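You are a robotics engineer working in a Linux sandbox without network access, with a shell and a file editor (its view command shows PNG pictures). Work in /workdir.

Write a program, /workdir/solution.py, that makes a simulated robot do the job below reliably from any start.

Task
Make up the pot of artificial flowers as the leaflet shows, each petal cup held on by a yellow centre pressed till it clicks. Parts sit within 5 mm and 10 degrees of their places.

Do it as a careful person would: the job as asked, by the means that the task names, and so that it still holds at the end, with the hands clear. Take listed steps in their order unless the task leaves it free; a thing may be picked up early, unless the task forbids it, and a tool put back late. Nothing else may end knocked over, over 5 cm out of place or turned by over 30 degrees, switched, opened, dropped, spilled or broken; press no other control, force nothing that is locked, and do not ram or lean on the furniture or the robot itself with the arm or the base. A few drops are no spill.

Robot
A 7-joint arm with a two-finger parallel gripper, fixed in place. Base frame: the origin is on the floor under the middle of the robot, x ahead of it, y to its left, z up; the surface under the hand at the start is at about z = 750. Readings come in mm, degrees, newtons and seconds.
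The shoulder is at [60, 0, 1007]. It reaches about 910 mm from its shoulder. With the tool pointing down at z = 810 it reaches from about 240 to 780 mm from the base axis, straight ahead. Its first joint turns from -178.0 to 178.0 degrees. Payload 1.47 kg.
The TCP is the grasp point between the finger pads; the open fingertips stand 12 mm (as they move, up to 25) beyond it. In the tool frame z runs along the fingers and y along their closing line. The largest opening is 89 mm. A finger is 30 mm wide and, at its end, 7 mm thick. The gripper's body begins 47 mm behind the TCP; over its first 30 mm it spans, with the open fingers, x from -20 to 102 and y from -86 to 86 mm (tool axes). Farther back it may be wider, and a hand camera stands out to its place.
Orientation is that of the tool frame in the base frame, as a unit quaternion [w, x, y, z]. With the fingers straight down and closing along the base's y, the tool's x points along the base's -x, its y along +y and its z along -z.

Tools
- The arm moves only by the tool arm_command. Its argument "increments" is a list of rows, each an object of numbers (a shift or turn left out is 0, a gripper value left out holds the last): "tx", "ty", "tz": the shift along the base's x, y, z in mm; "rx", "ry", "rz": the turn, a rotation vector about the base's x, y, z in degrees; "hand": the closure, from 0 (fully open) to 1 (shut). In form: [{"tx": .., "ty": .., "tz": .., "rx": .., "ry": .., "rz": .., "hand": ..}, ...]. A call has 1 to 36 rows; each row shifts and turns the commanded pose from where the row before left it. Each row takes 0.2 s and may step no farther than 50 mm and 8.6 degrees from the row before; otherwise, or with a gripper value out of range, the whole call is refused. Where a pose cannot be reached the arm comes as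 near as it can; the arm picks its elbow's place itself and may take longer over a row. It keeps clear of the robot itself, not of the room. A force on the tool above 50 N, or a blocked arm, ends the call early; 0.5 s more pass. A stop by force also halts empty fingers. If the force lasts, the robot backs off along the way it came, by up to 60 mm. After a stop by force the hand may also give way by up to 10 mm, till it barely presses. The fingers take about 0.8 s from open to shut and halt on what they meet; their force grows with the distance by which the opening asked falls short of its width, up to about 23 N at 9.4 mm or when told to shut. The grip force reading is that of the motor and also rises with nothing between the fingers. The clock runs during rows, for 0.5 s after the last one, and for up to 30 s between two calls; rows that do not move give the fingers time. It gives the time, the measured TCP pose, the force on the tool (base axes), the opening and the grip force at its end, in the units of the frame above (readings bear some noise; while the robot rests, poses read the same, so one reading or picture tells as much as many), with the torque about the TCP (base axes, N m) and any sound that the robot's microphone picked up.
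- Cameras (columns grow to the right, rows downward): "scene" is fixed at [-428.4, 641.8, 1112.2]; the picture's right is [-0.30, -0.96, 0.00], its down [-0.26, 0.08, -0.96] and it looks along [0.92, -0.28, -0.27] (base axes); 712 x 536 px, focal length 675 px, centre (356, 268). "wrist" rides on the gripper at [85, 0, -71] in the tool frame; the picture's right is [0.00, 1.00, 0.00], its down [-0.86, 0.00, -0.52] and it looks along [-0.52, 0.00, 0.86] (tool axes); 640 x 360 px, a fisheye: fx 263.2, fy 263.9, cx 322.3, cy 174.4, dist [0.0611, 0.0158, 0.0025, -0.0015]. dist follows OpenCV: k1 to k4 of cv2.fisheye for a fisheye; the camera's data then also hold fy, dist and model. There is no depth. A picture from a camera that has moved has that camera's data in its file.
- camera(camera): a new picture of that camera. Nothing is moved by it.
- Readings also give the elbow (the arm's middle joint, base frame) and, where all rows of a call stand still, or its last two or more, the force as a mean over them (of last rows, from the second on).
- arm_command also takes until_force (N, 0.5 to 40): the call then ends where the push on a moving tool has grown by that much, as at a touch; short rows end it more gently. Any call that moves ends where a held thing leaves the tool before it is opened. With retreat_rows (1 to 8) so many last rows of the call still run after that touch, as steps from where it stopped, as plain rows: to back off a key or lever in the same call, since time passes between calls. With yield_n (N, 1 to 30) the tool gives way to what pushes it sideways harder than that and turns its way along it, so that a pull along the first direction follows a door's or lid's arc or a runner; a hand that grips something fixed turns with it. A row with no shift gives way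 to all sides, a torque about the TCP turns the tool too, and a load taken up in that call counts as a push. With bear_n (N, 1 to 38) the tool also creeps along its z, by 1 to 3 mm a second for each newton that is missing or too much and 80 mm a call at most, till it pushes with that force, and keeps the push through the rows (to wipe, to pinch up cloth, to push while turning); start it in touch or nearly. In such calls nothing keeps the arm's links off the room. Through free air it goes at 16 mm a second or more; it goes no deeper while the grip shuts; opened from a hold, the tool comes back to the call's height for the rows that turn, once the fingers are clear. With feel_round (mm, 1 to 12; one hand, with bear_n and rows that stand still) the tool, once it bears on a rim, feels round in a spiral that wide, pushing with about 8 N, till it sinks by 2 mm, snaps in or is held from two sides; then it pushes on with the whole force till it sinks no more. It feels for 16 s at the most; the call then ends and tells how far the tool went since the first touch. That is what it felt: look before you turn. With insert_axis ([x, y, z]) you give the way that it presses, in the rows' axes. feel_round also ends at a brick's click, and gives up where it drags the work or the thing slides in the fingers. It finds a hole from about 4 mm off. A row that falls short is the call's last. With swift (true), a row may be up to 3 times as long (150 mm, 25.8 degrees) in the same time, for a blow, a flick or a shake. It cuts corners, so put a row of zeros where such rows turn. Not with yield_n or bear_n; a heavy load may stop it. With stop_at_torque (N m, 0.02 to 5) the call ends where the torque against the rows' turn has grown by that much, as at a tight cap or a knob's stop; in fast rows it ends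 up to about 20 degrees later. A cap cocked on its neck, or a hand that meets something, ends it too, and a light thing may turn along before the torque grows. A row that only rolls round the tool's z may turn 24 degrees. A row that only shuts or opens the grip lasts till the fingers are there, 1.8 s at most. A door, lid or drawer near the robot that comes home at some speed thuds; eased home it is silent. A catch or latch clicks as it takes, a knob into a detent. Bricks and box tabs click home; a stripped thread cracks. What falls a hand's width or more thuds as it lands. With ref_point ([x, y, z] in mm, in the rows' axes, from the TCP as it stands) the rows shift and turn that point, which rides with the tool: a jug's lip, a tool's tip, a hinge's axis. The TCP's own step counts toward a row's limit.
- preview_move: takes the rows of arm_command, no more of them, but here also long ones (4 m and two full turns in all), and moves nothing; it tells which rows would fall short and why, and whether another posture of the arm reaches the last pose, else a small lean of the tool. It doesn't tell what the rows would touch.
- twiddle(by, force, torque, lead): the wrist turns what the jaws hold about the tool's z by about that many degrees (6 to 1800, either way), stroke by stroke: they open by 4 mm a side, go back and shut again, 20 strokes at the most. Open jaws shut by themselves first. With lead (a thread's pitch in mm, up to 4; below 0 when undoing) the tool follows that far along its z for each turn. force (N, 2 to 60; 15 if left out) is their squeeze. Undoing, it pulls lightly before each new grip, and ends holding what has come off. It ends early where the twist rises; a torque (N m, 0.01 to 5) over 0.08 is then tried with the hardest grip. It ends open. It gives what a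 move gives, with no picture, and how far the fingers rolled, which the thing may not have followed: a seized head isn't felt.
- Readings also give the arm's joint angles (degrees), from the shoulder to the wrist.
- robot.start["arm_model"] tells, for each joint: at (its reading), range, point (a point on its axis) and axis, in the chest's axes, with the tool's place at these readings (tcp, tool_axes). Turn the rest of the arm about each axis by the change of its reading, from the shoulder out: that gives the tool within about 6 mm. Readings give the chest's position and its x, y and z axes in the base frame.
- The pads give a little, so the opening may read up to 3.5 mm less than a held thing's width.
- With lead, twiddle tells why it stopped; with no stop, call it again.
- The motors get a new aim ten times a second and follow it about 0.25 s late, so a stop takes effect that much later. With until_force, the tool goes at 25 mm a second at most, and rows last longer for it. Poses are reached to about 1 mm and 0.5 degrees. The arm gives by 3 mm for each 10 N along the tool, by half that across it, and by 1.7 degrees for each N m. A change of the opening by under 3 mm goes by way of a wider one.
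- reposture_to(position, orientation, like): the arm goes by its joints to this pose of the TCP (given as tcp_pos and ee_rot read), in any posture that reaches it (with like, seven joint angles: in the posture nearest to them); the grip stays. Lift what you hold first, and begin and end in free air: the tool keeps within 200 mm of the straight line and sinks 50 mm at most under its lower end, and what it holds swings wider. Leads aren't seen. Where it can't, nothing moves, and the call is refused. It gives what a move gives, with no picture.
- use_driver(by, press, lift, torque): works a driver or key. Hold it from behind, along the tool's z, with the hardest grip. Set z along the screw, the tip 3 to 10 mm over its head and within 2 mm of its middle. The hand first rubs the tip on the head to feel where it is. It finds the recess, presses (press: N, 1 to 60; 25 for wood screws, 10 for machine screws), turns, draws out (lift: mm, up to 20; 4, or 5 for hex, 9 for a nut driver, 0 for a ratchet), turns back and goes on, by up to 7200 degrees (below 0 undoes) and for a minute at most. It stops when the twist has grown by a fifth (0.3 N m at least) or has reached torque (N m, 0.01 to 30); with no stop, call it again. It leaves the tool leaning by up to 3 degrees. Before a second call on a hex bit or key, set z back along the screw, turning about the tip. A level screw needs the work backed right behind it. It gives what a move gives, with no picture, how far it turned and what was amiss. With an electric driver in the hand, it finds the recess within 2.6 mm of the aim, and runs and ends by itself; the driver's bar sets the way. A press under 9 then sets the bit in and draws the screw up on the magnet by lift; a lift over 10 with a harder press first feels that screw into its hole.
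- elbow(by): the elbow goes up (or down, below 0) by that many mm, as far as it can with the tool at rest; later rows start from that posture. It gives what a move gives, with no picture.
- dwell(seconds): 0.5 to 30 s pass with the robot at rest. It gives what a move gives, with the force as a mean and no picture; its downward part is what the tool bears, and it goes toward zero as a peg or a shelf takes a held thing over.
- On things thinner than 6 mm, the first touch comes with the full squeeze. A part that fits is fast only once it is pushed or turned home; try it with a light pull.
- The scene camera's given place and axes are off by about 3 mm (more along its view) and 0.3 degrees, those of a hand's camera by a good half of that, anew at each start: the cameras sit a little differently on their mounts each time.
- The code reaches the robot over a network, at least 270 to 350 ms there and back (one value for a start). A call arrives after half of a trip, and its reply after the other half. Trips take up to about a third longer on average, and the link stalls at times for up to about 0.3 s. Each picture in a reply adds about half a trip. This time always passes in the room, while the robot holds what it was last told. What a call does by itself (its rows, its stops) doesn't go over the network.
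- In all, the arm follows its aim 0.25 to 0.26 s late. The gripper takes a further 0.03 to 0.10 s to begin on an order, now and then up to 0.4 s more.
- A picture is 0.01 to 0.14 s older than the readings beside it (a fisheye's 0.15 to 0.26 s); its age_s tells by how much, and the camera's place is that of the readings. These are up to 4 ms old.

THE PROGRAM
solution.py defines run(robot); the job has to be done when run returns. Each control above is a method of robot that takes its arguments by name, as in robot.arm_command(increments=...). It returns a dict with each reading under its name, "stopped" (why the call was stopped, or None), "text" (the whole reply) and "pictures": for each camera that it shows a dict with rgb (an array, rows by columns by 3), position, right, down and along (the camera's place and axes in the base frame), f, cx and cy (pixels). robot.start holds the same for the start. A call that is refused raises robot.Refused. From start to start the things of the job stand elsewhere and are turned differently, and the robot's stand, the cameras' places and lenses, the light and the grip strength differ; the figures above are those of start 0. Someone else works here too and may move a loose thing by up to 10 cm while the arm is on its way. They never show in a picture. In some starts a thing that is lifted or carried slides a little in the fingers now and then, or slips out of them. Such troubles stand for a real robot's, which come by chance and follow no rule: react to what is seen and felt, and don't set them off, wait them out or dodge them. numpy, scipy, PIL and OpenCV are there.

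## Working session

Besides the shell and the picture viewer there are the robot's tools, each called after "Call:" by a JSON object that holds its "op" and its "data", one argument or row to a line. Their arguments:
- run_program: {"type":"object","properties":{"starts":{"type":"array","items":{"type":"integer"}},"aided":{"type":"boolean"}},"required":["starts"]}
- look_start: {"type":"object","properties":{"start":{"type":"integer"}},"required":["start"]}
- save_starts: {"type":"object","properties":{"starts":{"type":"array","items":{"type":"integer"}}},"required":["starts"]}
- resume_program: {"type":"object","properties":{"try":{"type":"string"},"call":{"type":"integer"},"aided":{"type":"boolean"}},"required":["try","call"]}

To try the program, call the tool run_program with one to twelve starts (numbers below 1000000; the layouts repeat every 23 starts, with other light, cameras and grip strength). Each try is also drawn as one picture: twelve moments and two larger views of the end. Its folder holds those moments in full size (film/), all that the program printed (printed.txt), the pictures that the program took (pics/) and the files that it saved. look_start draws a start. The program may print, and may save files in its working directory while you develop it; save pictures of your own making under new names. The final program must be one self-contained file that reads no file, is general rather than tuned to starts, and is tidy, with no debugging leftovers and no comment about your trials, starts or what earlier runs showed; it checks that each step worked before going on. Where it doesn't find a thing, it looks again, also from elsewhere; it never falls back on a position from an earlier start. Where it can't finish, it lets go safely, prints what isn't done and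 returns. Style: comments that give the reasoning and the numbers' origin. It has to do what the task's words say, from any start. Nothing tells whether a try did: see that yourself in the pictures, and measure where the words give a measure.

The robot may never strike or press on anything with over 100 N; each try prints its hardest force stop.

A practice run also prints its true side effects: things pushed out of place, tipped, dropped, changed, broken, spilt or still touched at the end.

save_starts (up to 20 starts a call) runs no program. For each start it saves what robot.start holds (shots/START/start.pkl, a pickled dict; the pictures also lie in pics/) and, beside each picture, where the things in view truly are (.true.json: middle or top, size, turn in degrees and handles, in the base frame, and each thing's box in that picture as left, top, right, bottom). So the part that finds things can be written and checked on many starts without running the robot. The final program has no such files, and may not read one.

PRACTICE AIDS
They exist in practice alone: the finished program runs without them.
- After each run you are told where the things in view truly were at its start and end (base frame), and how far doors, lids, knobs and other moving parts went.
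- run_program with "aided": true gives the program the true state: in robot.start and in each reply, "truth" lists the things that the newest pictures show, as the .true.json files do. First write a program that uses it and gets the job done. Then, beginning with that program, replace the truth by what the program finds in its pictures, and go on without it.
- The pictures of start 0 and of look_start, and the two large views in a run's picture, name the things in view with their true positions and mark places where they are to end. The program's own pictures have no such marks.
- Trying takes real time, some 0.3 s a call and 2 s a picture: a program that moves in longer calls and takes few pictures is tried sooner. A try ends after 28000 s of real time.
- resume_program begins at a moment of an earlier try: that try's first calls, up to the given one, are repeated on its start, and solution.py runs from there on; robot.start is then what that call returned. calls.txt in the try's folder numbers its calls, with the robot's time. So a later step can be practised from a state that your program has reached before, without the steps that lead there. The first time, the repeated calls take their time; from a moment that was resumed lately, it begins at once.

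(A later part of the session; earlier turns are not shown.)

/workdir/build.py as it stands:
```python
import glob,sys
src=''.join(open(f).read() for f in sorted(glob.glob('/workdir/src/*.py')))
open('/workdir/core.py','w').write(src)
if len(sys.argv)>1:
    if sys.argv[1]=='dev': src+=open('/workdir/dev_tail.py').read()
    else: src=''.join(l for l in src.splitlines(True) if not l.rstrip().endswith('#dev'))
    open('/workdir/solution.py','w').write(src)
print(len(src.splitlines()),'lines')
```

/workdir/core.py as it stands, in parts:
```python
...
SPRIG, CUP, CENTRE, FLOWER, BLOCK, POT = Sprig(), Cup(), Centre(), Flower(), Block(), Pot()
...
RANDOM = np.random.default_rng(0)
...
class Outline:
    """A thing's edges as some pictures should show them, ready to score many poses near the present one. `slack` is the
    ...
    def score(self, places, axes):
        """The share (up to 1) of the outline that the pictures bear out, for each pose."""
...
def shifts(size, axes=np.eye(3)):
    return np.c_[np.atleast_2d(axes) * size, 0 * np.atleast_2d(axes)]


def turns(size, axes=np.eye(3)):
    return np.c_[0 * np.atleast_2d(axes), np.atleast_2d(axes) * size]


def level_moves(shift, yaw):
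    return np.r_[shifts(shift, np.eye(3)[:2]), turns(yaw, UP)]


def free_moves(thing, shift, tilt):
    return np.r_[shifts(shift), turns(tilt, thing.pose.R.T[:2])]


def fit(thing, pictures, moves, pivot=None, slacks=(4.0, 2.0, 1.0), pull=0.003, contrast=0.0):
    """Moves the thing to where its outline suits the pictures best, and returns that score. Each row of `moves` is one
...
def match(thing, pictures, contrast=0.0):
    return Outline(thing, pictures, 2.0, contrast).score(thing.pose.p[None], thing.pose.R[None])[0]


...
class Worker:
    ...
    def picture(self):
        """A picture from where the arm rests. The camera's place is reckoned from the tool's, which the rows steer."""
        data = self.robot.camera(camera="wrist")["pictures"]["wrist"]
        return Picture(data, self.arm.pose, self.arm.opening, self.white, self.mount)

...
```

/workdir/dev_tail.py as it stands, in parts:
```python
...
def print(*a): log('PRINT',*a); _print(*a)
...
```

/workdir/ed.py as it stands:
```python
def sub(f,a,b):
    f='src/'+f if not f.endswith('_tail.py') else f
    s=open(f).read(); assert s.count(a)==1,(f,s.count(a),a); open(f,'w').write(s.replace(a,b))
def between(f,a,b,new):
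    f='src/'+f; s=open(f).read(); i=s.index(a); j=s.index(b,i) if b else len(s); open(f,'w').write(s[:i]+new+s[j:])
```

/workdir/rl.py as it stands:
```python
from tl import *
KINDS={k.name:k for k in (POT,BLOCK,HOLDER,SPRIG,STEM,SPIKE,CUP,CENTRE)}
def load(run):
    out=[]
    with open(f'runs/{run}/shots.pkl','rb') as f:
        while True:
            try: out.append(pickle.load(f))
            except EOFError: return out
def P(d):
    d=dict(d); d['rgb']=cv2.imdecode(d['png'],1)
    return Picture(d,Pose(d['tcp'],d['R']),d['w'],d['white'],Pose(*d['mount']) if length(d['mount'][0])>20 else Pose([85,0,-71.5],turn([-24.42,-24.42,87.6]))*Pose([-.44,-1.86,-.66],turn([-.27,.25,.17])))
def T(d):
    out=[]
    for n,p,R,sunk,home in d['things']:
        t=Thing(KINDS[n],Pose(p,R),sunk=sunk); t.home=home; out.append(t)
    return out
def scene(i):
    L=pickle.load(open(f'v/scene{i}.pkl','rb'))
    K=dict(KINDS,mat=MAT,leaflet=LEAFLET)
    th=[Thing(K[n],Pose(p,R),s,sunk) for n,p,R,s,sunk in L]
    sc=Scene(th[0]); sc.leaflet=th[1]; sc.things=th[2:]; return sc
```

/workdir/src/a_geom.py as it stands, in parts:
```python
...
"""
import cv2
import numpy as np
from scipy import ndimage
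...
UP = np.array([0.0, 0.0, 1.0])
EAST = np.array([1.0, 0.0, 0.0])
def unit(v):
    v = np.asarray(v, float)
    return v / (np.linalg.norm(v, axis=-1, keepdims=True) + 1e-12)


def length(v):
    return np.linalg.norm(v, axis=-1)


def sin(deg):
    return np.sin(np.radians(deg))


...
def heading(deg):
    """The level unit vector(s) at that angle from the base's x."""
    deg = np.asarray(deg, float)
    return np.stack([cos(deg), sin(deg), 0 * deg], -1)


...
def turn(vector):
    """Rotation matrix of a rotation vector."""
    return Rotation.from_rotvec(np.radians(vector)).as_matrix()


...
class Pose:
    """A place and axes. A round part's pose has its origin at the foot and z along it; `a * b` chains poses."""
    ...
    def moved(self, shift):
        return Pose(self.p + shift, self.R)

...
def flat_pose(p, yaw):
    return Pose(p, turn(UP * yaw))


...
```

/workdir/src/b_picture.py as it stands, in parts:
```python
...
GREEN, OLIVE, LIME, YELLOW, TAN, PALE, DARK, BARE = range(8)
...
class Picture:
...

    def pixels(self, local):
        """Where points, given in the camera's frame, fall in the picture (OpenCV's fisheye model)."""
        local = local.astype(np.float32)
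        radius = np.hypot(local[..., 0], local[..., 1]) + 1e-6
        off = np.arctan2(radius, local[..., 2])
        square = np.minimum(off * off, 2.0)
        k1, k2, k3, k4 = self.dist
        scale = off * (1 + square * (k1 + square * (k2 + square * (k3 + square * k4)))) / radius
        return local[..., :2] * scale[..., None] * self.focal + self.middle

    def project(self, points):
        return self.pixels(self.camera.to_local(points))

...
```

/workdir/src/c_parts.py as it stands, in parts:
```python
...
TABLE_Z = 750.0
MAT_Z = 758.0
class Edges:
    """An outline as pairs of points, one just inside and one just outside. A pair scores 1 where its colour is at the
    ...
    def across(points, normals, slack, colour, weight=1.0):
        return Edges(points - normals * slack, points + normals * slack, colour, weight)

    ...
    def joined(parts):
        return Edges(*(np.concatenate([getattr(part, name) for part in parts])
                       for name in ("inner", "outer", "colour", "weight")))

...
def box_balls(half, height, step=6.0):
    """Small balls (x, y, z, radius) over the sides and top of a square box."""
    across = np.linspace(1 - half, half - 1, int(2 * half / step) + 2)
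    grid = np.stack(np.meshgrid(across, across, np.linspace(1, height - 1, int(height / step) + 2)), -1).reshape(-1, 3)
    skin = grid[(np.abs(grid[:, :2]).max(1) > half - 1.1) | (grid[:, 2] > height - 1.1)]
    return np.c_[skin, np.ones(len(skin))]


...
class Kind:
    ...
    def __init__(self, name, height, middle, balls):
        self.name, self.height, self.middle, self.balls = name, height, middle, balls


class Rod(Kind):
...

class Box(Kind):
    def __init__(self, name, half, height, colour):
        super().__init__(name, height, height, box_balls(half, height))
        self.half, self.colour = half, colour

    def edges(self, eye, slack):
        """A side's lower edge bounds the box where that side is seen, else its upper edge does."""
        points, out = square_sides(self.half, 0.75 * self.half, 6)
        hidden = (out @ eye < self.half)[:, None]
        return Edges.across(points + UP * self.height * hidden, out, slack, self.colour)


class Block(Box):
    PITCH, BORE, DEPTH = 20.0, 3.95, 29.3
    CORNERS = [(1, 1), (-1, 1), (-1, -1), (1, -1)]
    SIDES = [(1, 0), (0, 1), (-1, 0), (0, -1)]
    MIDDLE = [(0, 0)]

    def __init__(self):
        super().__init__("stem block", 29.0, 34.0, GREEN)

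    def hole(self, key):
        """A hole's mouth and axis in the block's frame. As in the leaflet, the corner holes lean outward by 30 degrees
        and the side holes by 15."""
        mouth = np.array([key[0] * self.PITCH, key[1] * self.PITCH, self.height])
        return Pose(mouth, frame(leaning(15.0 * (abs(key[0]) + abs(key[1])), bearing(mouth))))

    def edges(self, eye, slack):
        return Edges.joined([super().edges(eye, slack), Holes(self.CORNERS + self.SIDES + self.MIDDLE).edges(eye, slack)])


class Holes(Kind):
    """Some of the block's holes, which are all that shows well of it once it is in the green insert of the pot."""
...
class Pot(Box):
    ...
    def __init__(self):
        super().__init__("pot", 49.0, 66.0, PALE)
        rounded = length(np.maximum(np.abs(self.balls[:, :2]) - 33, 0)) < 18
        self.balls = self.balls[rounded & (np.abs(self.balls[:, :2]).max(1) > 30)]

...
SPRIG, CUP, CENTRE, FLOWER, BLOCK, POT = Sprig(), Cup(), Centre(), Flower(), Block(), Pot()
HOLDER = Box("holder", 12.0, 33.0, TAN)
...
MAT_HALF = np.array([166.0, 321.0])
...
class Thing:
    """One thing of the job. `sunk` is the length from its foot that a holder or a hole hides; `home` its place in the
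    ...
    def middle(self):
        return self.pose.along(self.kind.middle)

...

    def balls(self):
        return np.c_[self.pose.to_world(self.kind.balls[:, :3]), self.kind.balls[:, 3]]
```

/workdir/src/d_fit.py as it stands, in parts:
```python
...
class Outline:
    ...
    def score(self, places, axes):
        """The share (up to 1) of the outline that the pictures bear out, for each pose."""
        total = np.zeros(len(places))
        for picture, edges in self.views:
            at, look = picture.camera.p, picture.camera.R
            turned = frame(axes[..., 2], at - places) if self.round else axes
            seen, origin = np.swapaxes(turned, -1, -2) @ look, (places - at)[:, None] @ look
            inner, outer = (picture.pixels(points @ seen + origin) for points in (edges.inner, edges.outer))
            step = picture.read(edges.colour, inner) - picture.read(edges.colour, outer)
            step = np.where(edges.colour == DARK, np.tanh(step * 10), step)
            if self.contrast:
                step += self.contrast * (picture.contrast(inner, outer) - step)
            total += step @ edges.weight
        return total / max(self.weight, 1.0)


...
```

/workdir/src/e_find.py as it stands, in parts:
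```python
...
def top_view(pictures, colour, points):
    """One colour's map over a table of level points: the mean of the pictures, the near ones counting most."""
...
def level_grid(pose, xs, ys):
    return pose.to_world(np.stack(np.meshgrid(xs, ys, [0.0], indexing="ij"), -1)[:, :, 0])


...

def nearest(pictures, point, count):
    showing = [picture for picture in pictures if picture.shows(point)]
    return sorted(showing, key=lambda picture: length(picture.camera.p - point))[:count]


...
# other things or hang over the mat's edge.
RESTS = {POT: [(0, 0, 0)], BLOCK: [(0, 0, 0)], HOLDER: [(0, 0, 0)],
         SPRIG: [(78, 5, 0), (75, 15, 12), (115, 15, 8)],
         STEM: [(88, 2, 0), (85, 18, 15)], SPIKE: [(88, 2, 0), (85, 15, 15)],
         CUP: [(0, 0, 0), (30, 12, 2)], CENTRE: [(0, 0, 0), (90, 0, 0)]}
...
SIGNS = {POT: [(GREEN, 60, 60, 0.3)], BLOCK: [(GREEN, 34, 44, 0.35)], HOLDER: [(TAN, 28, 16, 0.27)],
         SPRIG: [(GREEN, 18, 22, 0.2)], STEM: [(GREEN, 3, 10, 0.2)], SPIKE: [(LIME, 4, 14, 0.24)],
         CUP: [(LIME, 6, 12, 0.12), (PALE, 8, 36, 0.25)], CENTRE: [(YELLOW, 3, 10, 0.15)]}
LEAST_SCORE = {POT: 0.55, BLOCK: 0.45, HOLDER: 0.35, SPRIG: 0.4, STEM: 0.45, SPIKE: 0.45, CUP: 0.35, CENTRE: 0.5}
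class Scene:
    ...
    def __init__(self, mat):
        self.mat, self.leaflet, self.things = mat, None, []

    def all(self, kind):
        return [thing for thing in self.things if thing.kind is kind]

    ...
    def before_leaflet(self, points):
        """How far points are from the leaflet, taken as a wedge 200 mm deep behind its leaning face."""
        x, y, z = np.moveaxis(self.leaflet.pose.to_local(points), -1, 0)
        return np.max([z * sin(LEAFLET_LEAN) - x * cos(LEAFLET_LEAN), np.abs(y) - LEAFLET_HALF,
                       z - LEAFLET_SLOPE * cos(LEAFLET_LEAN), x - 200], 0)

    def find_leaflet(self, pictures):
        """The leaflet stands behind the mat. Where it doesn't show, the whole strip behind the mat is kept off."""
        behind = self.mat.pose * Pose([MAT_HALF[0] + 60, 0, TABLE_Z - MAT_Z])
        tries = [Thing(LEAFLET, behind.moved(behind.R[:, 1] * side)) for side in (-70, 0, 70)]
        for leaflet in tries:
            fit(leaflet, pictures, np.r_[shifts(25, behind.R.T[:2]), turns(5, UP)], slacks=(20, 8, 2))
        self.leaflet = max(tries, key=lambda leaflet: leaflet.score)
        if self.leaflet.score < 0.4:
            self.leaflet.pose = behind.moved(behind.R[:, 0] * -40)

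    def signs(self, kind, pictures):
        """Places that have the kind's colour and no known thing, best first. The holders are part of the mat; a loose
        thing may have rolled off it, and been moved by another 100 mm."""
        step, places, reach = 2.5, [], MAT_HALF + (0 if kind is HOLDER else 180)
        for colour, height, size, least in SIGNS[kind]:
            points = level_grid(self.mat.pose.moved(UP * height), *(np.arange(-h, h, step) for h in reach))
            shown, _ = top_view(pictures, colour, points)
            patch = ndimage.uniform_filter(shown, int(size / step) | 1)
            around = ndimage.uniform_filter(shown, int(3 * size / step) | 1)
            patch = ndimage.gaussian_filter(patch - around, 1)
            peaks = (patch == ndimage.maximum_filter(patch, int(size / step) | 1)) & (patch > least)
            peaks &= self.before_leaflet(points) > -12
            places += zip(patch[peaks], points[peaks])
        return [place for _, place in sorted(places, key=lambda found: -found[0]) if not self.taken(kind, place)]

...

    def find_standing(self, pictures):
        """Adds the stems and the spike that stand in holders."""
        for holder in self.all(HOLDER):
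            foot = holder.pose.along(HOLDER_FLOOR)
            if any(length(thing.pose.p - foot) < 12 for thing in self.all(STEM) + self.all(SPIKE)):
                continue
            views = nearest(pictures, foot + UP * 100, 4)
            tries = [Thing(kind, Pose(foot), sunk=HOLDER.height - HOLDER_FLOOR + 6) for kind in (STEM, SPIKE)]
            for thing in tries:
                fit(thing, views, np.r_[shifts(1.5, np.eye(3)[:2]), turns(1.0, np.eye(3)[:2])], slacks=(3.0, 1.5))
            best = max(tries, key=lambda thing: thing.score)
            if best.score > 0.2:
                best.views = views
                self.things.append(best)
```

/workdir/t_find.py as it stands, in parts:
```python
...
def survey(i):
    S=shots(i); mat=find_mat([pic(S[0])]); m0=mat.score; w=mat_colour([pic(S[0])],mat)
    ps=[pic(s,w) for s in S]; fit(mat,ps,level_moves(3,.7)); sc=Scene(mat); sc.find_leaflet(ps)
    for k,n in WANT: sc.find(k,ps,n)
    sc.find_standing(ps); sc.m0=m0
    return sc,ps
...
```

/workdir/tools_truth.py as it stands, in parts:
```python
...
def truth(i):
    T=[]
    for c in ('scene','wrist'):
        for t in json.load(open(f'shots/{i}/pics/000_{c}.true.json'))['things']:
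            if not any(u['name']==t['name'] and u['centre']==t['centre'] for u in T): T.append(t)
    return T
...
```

```bash
cd /workdir && cp -r src src_023 && cat > e1.py <<'EOF'
from ed import *
sub('a_geom.py','import cv2\nimport numpy','import copy\n\nimport cv2\nimport numpy')
sub('b_picture.py','''    def pixels(self, local):''','''    def without(self, shapes):
        """A copy that does not show what the shapes (sets of points) cover, nor 6 pixels round them."""
        other, shown = copy.copy(self), self.shown.astype(np.uint8)
        for points in shapes:
            outline = cv2.convexHull(np.round(self.project(points)).astype(np.int32))
            cv2.fillConvexPoly(shown, outline, 0)
            cv2.polylines(shown, [outline], True, 0, 12)
        other.shown = shown > 0
        return other

    def pixels(self, local):''')
between('c_parts.py','class Box(Kind):','class Block(Box):','''class Box(Kind):
    def __init__(self, name, half, height, colour):
        super().__init__(name, height, height / 2, box_balls(half, height))
        self.half, self.colour = half, colour

    def edges(self, eye, slack):
        """The silhouette: the edges between a face that shows and one that does not."""
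        size, faces = np.array([self.half, self.half, self.height / 2]), np.r_[np.eye(3), -np.eye(3)]
        shows, parts = faces @ (eye - UP * size) > np.abs(faces) @ size, []
        for seen in faces[shows]:
            for hidden in faces[~shows & (faces @ seen == 0)]:
                along = np.cross(seen, hidden)
                points = (UP + seen + hidden + along * np.linspace(-0.75, 0.75, 6)[:, None]) * size
                out = unit(np.cross(along, points - eye))
                parts.append(Edges.across(points, out * np.sign(out @ (seen + hidden))[:, None], slack, self.colour))
        return Edges.joined(parts)


''')
sub('c_parts.py','''        return Edges.joined([super().edges(eye, slack), Holes(self.CORNERS + self.SIDES + self.MIDDLE).edges(eye, slack)])
''','''        """Holes count for the top face and against the bottom one, where these show at 20 degrees or more."""
        parts, holes = [super().edges(eye, slack)], Holes(self.CORNERS + self.SIDES + self.MIDDLE).edges(eye, slack)
        if unit(eye - UP * self.height)[2] > sin(20):
            parts.append(holes)
        elif unit(eye)[2] < -sin(20):
            parts.append(Edges(holes.inner * [1, 1, 0], holes.outer * [1, 1, 0], DARK, -0.3))
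        return Edges.joined(parts)
''')
sub('c_parts.py','''        super().__init__("pot", 49.0, 66.0, PALE)
''','''        super().__init__("pot", 49.0, 66.0, PALE)
        self.middle = self.height
''')
sub('c_parts.py','''        self.name, self.height, self.middle, self.balls = name, height, middle, balls
''','''        self.name, self.height, self.middle, self.balls = name, height, middle, balls
        self.long = height > 100
''')
sub('c_parts.py','''    def balls(self):
        return np.c_[''','''    def upended(self):
        """The same thing the other way round."""
        return Thing(self.kind, self.pose * Pose(UP * self.kind.height, turn(EAST * 180)))

    def balls(self):
        return np.c_[''')

sub('e_find.py','RESTS = {POT: [(0, 0, 0)], BLOCK: [(0, 0, 0)], HOLDER: [(0, 0, 0)],','RESTS = {POT: [(0, 0, 0)], BLOCK: [(0, 0, 0), (90, 0, 0), (180, 0, 0)], HOLDER: [(0, 0, 0)],')
sub('e_find.py','''        self.mat, self.leaflet, self.things = mat, None, []
''','''        self.mat, self.leaflet, self.things = mat, None, []
        self.ghosts = []                # things that a closer look did not bear out
''')
between('e_find.py','    def signs(self','    def find_standing','''    def unexplained(self, pictures, but=None):
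        """The pictures without what the known things cover in them."""
        shapes = [thing.balls()[:, :3] for thing in self.things if thing is not but]
        return [picture.without(shapes) for picture in pictures]

    def signs(self, kind, pictures):
        """Places that have the kind's colour and no known thing, best first. The holders are part of the mat; a loose
        thing may have rolled off it, and been moved by another 100 mm."""
        step, places, reach = 2.5, [], MAT_HALF + (0 if kind is HOLDER else 180)
        pictures = self.unexplained(pictures)
        for colour, height, size, least in SIGNS[kind]:
            points = level_grid(self.mat.pose.moved(UP * height), *(np.arange(-h, h, step) for h in reach))
            shown, _ = top_view(pictures, colour, points)
            patch = ndimage.uniform_filter(shown, int(size / step) | 1)
            around = ndimage.uniform_filter(shown, int(3 * size / step) | 1)
            patch = ndimage.gaussian_filter(patch - around, 1)
            peaks = (patch == ndimage.maximum_filter(patch, int(size / step) | 1)) & (patch > least)
            peaks &= self.before_leaflet(points) > -12
            places += zip(patch[peaks], points[peaks])
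        return [place for _, place in sorted(places, key=lambda found: -found[0])]

    def resting(self, kind, place, rest, views):
        """The likeliest of many random poses in which a kind may rest with its middle about over a place. A box's
        outline changes as it turns, so it is tried sector by sector."""
        tilt, spread, raised = rest
        sector, count = (360, 1500 if kind.long else 200) if kind.round else (15, 50)
        sparse, best = kind.balls[::max(len(kind.balls) // 60, 1)], []
        for yaw in np.arange(0, 360 if tilt == 90 else 90, sector):
            axes = turn(UP * RANDOM.uniform(yaw, yaw + sector, (count, 1))) \\
                @ turn(heading(90) * RANDOM.normal(tilt, spread, (count, 1)))
            middles = place + RANDOM.standard_normal((count, 3)) * SIGNS[kind][0][2] / 6
            lowest = (axes[:, 2] @ (sparse[:, :3] - UP * kind.middle).T - sparse[:, 3]).min(1)
            middles[:, 2] = self.ground(middles) - (lowest if tilt else -kind.middle) + RANDOM.uniform(0, raised, count)
            feet = middles - axes[..., 2] * kind.middle
            scores = Outline(Thing(kind, Pose(feet[0], axes[0])), views, 4.0).score(feet, axes)
            best += [Thing(kind, Pose(feet[i], axes[i]), scores[i]) for i in np.argsort(-scores)[:2]]
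        return [thing for thing in by_score(best)[:2 if kind.long else 1] if thing.score > 0.5 * LEAST_SCORE[kind]]

    @staticmethod
    def fit_resting(thing, views, size=1.0, slacks=(4.0, 2.0, 1.0)):
        """Fits a loose thing, which may be off by about 3 mm times `size`. The ground's height is known better than
        pictures tell it, so what comes out nearly flat on the mat or the table is put right there."""
        kind = thing.kind
        if thing.sunk:
            moves = np.r_[shifts(2 * size, np.eye(3)[:2]), turns(0.5, np.eye(3)[:2]), shifts(0.5, UP)]
            return fit(thing, views, moves, contrast=0.5)
        if not kind.round:
            moves = np.r_[level_moves(3 * size, 4 * size), shifts(0.7 * size, UP)]
        elif kind is CENTRE:
            moves = np.r_[level_moves(3 * size, 10 * size * (thing.tilt > 45)), shifts(1.5 * size, UP)]
        else:
            moves = free_moves(thing, 3 * size, (8 if kind is CUP else 4) * size)
        fit(thing, views, moves, slacks=slacks)
        if kind is BLOCK and thing.score < 0.75:
            propped = Thing(kind, thing.pose)
            if fit(propped, views, np.r_[shifts(4), turns(10)], slacks=(6.0, *slacks)) > thing.score + 0.08:
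                thing.pose, thing.score = propped.pose, propped.score
        ground = MAT_Z if thing.pose.p[2] > (MAT_Z + TABLE_Z) / 2 else TABLE_Z
        if not kind.long and thing.tilt < 7 and abs(thing.pose.p[2] - ground) < 4:
            thing.pose = flat_pose([*thing.middle[:2], ground], thing.pose.yaw)
            fit(thing, views, level_moves(1.0, 0.0 if kind.round else 0.7), slacks=slacks[-2:])
        return thing.score

    def explain(self, kind, place, views):
        """The thing of that kind that suits the views best at a place, or None. A centre or a block looks much alike
        either way round, so on its side it is tried both ways."""
        tries = [thing for rest in RESTS[kind] for thing in self.resting(kind, place, rest, views)]
        for thing in tries:
            self.fit_resting(thing, views, slacks=(3.0, 2.0, 1.5))
        for thing in [thing.upended() for thing in tries if kind in (CENTRE, BLOCK) and thing.tilt > 45]:
            self.fit_resting(thing, views, 0.5, slacks=(2.0, 1.5))
            tries.append(thing)
        return next((thing for thing in by_score(tries)
                     if min(thing.pose.p[2], thing.pose.along(kind.height)[2]) > TABLE_Z - 4), None)

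    def borne_out(self, thing, views, but=None):
        """Whether two views at least show a thing, in what the known things (`but` one) leave open."""
        least = LEAST_SCORE[thing.kind] + 0.1 * sum(ghost.kind is thing.kind and length(ghost.middle - thing.middle) < 15
                                                    for ghost in self.ghosts)
        views = self.unexplained(views, but)
        scores = sorted([0.0] + [match(thing, [view]) for view in views])
        return match(thing, views) > least and scores[-2] > 0.7 * least

    def find(self, kind, pictures, count):
        """Adds up to `count` things of a kind that are not known yet."""
        places = self.signs(kind, pictures)[:2 * count + 6]
        for thing in by_score(filter(None, [self.explain(kind, at, nearest(pictures, at, 4)) for at in places])):
            if count and self.borne_out(thing, nearest(pictures, thing.middle, 4)):
                self.things.append(thing)
                count -= 1

''')
sub('e_find.py','''def nearest(pictures, point, count):''','''def by_score(things):
    return sorted(things, key=lambda thing: -thing.score)


def nearest(pictures, point, count):''')
sub('e_find.py','''        self.leaflet = max(tries, key=lambda leaflet: leaflet.score)''','''        self.leaflet = by_score(tries)[0]''')
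sub('e_find.py','''            best = max(tries, key=lambda thing: thing.score)
            if best.score > 0.2:
                best.views = views
                self.things.append(best)''','''            self.things += [thing for thing in by_score(tries)[:1] if thing.score > 0.2]''')
EOF
python e1.py && python build.py && mkdir -p v/old && cp v/scene*.pkl v/old/ && (python t_find.py 0 1 2 3 4 5 6 7 8 9 10 > v/f1.txt & python t_find.py 11 12 13 14 15 16 17 18 19 20 21 22 > v/f2.txt; wait; cat v/f1.txt v/f2.txt | cut -c1-250)
```

```text
1968 lines
0 12s mat 0.84/0.85 lf 0.91 (234,60,0) H9:0.59 |pot 97(d3) |blo 91(d3)(t165/0) |spr 90(d3) 89(d4) 87(d4) 80(d3) |cup 73(d3)(t8/0) 72 71(d3) 70(d3) |cen 96(d3) 94 93 92 |ste 59(d3) 47(d3) 67(d3) 35(d4) |spi 69
1 13s mat 0.94/0.88 lf 0.93 (229,98,-5) H9:0.67 |pot 96 |blo 96 |spr 93(d4) 84(d3) 81 75 |cup 73 71 69 66(d3)(t10/0) |cen 98 98 97 82 |ste 67 62 60 54 |spi 71
2 14s mat 0.95/0.78 lf 0.81 (239,-63,1) H9:0.68 |pot 80(d3) |blo 94 |spr 91(d4) 85(d4) 83(d4) 81(d4) |cup 74(d3)(t8/0) 58(d8) 54 |cen 95 94 92(d3) 88 |ste 52 53(d3) 62(d3) 54(d4) |spi 62
3 13s mat 0.86/0.83 lf 0.93 (225,24,-4) H9:0.76 |pot 98 |blo 95(t167/0) |spr 93 92 91 60(d4) |cup 74 68 66(t7/0) 66(t13/0) |cen 98 98 98 96 |ste 68 68 80 62 |spi 75
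4 12s mat 0.82/0.83 lf 0.94 (236,-8,3) H9:0.61 |pot 97 |blo 105(d3)(t166/0) |spr 92 81 73 66 |cup 69(d3)(t8/2) 66 61 53(d3) |cen 98 96 96 93 |ste 59 50 66 39 |spi 72
5 13s mat 0.81/0.73 lf 0.84 (228,-55,-1) H9:0.60 |pot 95 |blo 100(d3)(t165/0) |spr 92(d4) 90(d3) 84 74(d3) |cup 75(d3)(t8/0) 69 64(d3) 64 |cen 97(d3) 96 93 93 |ste 64(d3) 56(d3) 71(d3) 49(d3) |spi 71
6 9s mat 0.85/0.81 lf 0.92 (235,-7,-4) H9:0.59 |pot 96 |blo 91 |spr 91 91 80(d3) 66(d22)(t93/70) |cup 73 69 69(t14/0) 47 |cen 97 96L 95 94 |ste 57 48 72 35 |spi 62
7 10s mat 0.90/0.88 lf 0.91 (248,40,-2) H9:0.75 |pot 98 |blo 94(t166/0) |spr 90 87 80 72 |cup 70 70 68 67(t8/0) |cen 98 97 97 95 |ste 67 66 79(d3) 44(d3) |spi 73
8 13s mat 0.93/0.92 lf 0.79 (203,-51,0) H9:0.56 |pot 98 |blo 96 |spr 92 92 91 90 |cup 72 68 57 54(d3)(t7/0) |cen 99 97 96 93L |ste 77 60 56 45 |spi 74
9 10s mat 0.79/0.82 lf 0.93 (231,-76,6) H9:0.61 |pot 97 |blo 92 |spr 76 70(d3) 68 67(d21)(t100/76) |cup 70 66(t11/0) 57 56(d4) |cen 95 94 91 89 |ste 72 62 46 33(d3) |spi 62
10 13s mat 0.80/0.78 lf 0.91 (244,69,0) H9:0.57 |pot 92 |blo 95(d3)(t166/0) |spr 86 81 73(d6) 53 |cup 70 69 64 53(d5)(t19/27) |cen 95 94 93 92 |ste 58 41 64 27 |spi 62
11 12s mat 0.89/0.85 lf 0.94 (217,-8,-1) H9:0.56 |pot 95 |blo 97 |spr 93 88 82 67 |cup 70(d4)(t15/0) 67(d4)(t8/18) 65(d3)(t7/0) 47(d4) |cen 98 98 97 92 |ste 68 76(d3) 47 36 |spi 60
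12 14s mat 0.87/0.79 lf 0.92 (207,21,-6) H9:0.58 |pot 99 |blo 97 |spr 93 93 92 85 |cup 76(t7/0) 75(d3)(t8/0) 69 56(d3) |cen 97 95 93 92 |ste 72 81 60 48(d3) |spi 69
13 14s mat 0.87/0.83 lf 0.93 (243,-29,4) H9:0.59 |pot 96 |blo 100(t165/0) |spr 92 92 74 69 |cup 76 74 72(t7/0) 69(t7/1) |cen 98 98 95 94 |ste 76 57 76 42 |spi 73
14 13s mat 0.90/0.70 lf 0.86 (224,-69,9) H9:0.66 |pot 81(d3) |blo 98(d3)(t163/0) |spr 90(d4) 89(d4) 83(d3) 81(d4) |cup 67(d3) 65(d4)(t8/1) 65(d5)(t20/0) 57(d4)(t7/17) |cen 97 95 92 73(d3) |ste 73 69(d3) 78 53(d3) |spi 69
15 13s mat 0.83/0.77 lf 0.92 (240,31,-11) H9:0.71 |pot 93 |blo 95(d4)(t164/0) |spr 85 77 76 60 |cup 72 71(d3)(t10/0) 63(d3)(t10/0) 54 |cen 96 96 95 93 |ste 71 65 76 46 |spi 68
16 13s mat 0.95/0.89 lf 0.94 (236,49,-4) H9:0.55 |pot 98 |blo 97 |spr 93 92 91 90 |cup 74 74 64(t0/9) 55 |cen 99 99 96 93 |ste 65 82 79 48(d3) |spi 73
17 9s mat 0.88/0.84 lf 0.94 (226,20,-8) H9:0.61 |pot 99 |blo 97(d3)(t167/0) |spr 97 89 81 76 |cup 73(t7/0) 73(t8/0) 56 52(d3) |cen 99 98 97 90L |ste 63 78 85 51(d3) |spi 67
18 12s mat 0.92/0.88 lf 0.87 (213,-46,1) H9:0.55 |pot 99 |blo 97 |spr 94 93 92 73 |cup 75(t7/0) 75(t9/0) 73 73 |cen 98 97L(d3) 96 93 |ste 74 62 80 49 |spi 75
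19 12s mat 0.87/0.81 lf 0.92 (254,-36,8) H9:0.58 |pot 96 |blo 95(t164/0) |spr 92 92 91 70 |cup 74 70(d3)(t9/0) 70 59 |cen 97 95 92 92 |ste 69 52 72 31 |spi 71
20 11s mat 0.79/0.64 lf 0.88 (212,30,1) H9:0.49 |pot 76 |blo 94(d4)(t166/0) |spr 92(d6) 88(d5) 81(d5) 71(d4) |cup 74(d4)(t8/0) 71(d8) 61 54(d8) |cen 96(d3) 94 90 89 |ste 59 45 54 44 |spi 68
21 13s mat 0.83/0.79 lf 0.81 (246,55,0) H9:0.61 |pot 93 |blo 97 |spr 88(d3) 78 71(d3) 67 |cup 74(d3)(t7/0) 71 63 54 |cen 91 90 86 86 |ste 63 63 67(d3) 72 |spi 63
22 14s mat 0.94/0.81 lf 0.85 (208,-50,-2) H9:0.73 |pot 73 |blo 91(d3)(t165/0) |spr 93(d3) 86(d3) 86 82(d4) |cup 68(d3) 60(d3) 60 56(d8) |cen 92 85 85 81L |ste 50 52 53 52 |spi 64
```

```bash
cd /workdir && cat > e2.py <<'EOF'
from ed import *
sub('e_find.py','''        if kind is BLOCK and thing.score < 0.75:
            propped = Thing(kind, thing.pose)
            if fit(propped, views, np.r_[shifts(4), turns(10)], slacks=(6.0, *slacks)) > thing.score + 0.08:
                thing.pose, thing.score = propped.pose, propped.score
''','')
sub('e_find.py','''            tries.append(thing)
        return next(''','''            tries.append(thing)
        if kind is BLOCK and tries and by_score(tries)[0].score < 0.75:
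            # It may lean on something; with three more ways to move, a fit has to be plainly better to count.
            tries.append(Thing(kind, by_score(tries)[0].pose))
            tries[-1].score = fit(tries[-1], views, np.r_[shifts(4), turns(10)], slacks=(6.0, 3.0, 2.0, 1.5)) - 0.08
        return next(''')
sub('d_fit.py','''            total += step @ edges.weight''','''            total += np.where(edges.weight < 0, step.clip(0), step) @ edges.weight''')
EOF
python e2.py && python build.py && cat > t_dbg.py <<'EOF'
from rl import *
import t_find,sys
for i,kind in ((2,CUP),(6,SPRIG),(9,SPRIG)):
    sc,ps=t_find.survey(i)
    old=[Thing(KINDS[n],Pose(p,R),s) for n,p,R,s,k in pickle.load(open(f'v/old/scene{i}.pkl','rb')) if n==kind.name]
    T_=[t for t in truth(i) if t['name']==kind.name]
    print(i,'block',[(round(b.tilt),round(b.score,2)) for b in sc.all(BLOCK)])
    for o in old:
        d=min(length(o.pose.along(kind.height/2)-t['centre']) for t in T_)
        n=min(sc.all(kind),key=lambda t:length(t.middle-o.middle)); v=nearest(ps,o.middle,4)
        print('  old d%.0f s%.2f t%.0f; new off %.0f s%.2f'%(d,o.score,o.tilt,length(n.middle-o.middle),n.score),[round(match(o,[p]),2) for p in v],[round(match(o,[p]),2) for p in sc.unexplained(v,n if length(n.middle-o.middle)<30 else None)])
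EOF
python t_dbg.py
```

```text
1968 lines
2 block [(0, np.float64(0.94))]
  old d3 s0.75 t6; new off 1 s0.75 [np.float64(0.74), np.float64(0.68), np.float64(0.73), np.float64(0.81)] [np.float64(0.74), np.float64(0.68), np.float64(0.73), np.float64(0.81)]
  old d6 s0.61 t3; new off 3 s0.59 [np.float64(0.52), np.float64(0.63), np.float64(0.58), np.float64(0.67)] [np.float64(0.52), np.float64(0.63), np.float64(0.58), np.float64(0.67)]
  old d4 s0.59 t1; new off 3 s0.54 [np.float64(0.57), np.float64(0.47), np.float64(0.61), np.float64(0.66)] [np.float64(0.57), np.float64(0.47), np.float64(0.61), np.float64(0.66)]
6 block [(0, np.float64(0.91))]
  old d1 s0.91 t82; new off 0 s0.91 [np.float64(0.9), np.float64(0.94), np.float64(0.87), np.float64(0.93)] [np.float64(0.9), np.float64(0.94), np.float64(0.87), np.float64(0.93)]
  old d1 s0.91 t79; new off 0 s0.91 [np.float64(0.96), np.float64(0.88), np.float64(0.92), np.float64(0.9)] [np.float64(0.96), np.float64(0.88), np.float64(0.92), np.float64(0.9)]
  old d3 s0.80 t76; new off 0 s0.80 [np.float64(0.82), np.float64(0.73), np.float64(0.9), np.float64(0.75)] [np.float64(0.96), np.float64(0.97), np.float64(0.89), np.float64(0.84)]
  old d5 s0.73 t65; new off 19 s0.67 [np.float64(0.89), np.float64(0.82), np.float64(0.52), np.float64(0.97)] [np.float64(0.89), np.float64(0.82), np.float64(0.52), np.float64(0.97)]
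9 block [(0, np.float64(0.93))]
  old d2 s0.77 t72; new off 0 s0.77 [np.float64(0.75), np.float64(0.82), np.float64(0.65), np.float64(0.84)] [np.float64(0.86), np.float64(0.82), np.float64(0.82), np.float64(0.76)]
  old d4 s0.71 t61; new off 0 s0.71 [np.float64(0.87), np.float64(0.91), np.float64(0.67), np.float64(0.19)] [np.float64(0.84), np.float64(0.89), np.float64(0.52), np.float64(0.0)]
  old d2 s0.69 t76; new off 1 s0.69 [np.float64(0.65), np.float64(0.59), np.float64(0.75), np.float64(0.76)] [np.float64(0.93), np.float64(0.64), np.float64(0.81), np.float64(0.0)]
  old d22 s0.67 t101; new off 13 s0.62 [np.float64(0.55), np.float64(0.8), np.float64(0.94), np.float64(0.59)] [np.float64(0.55), np.float64(0.8), np.float64(0.94), np.float64(0.59)]
```

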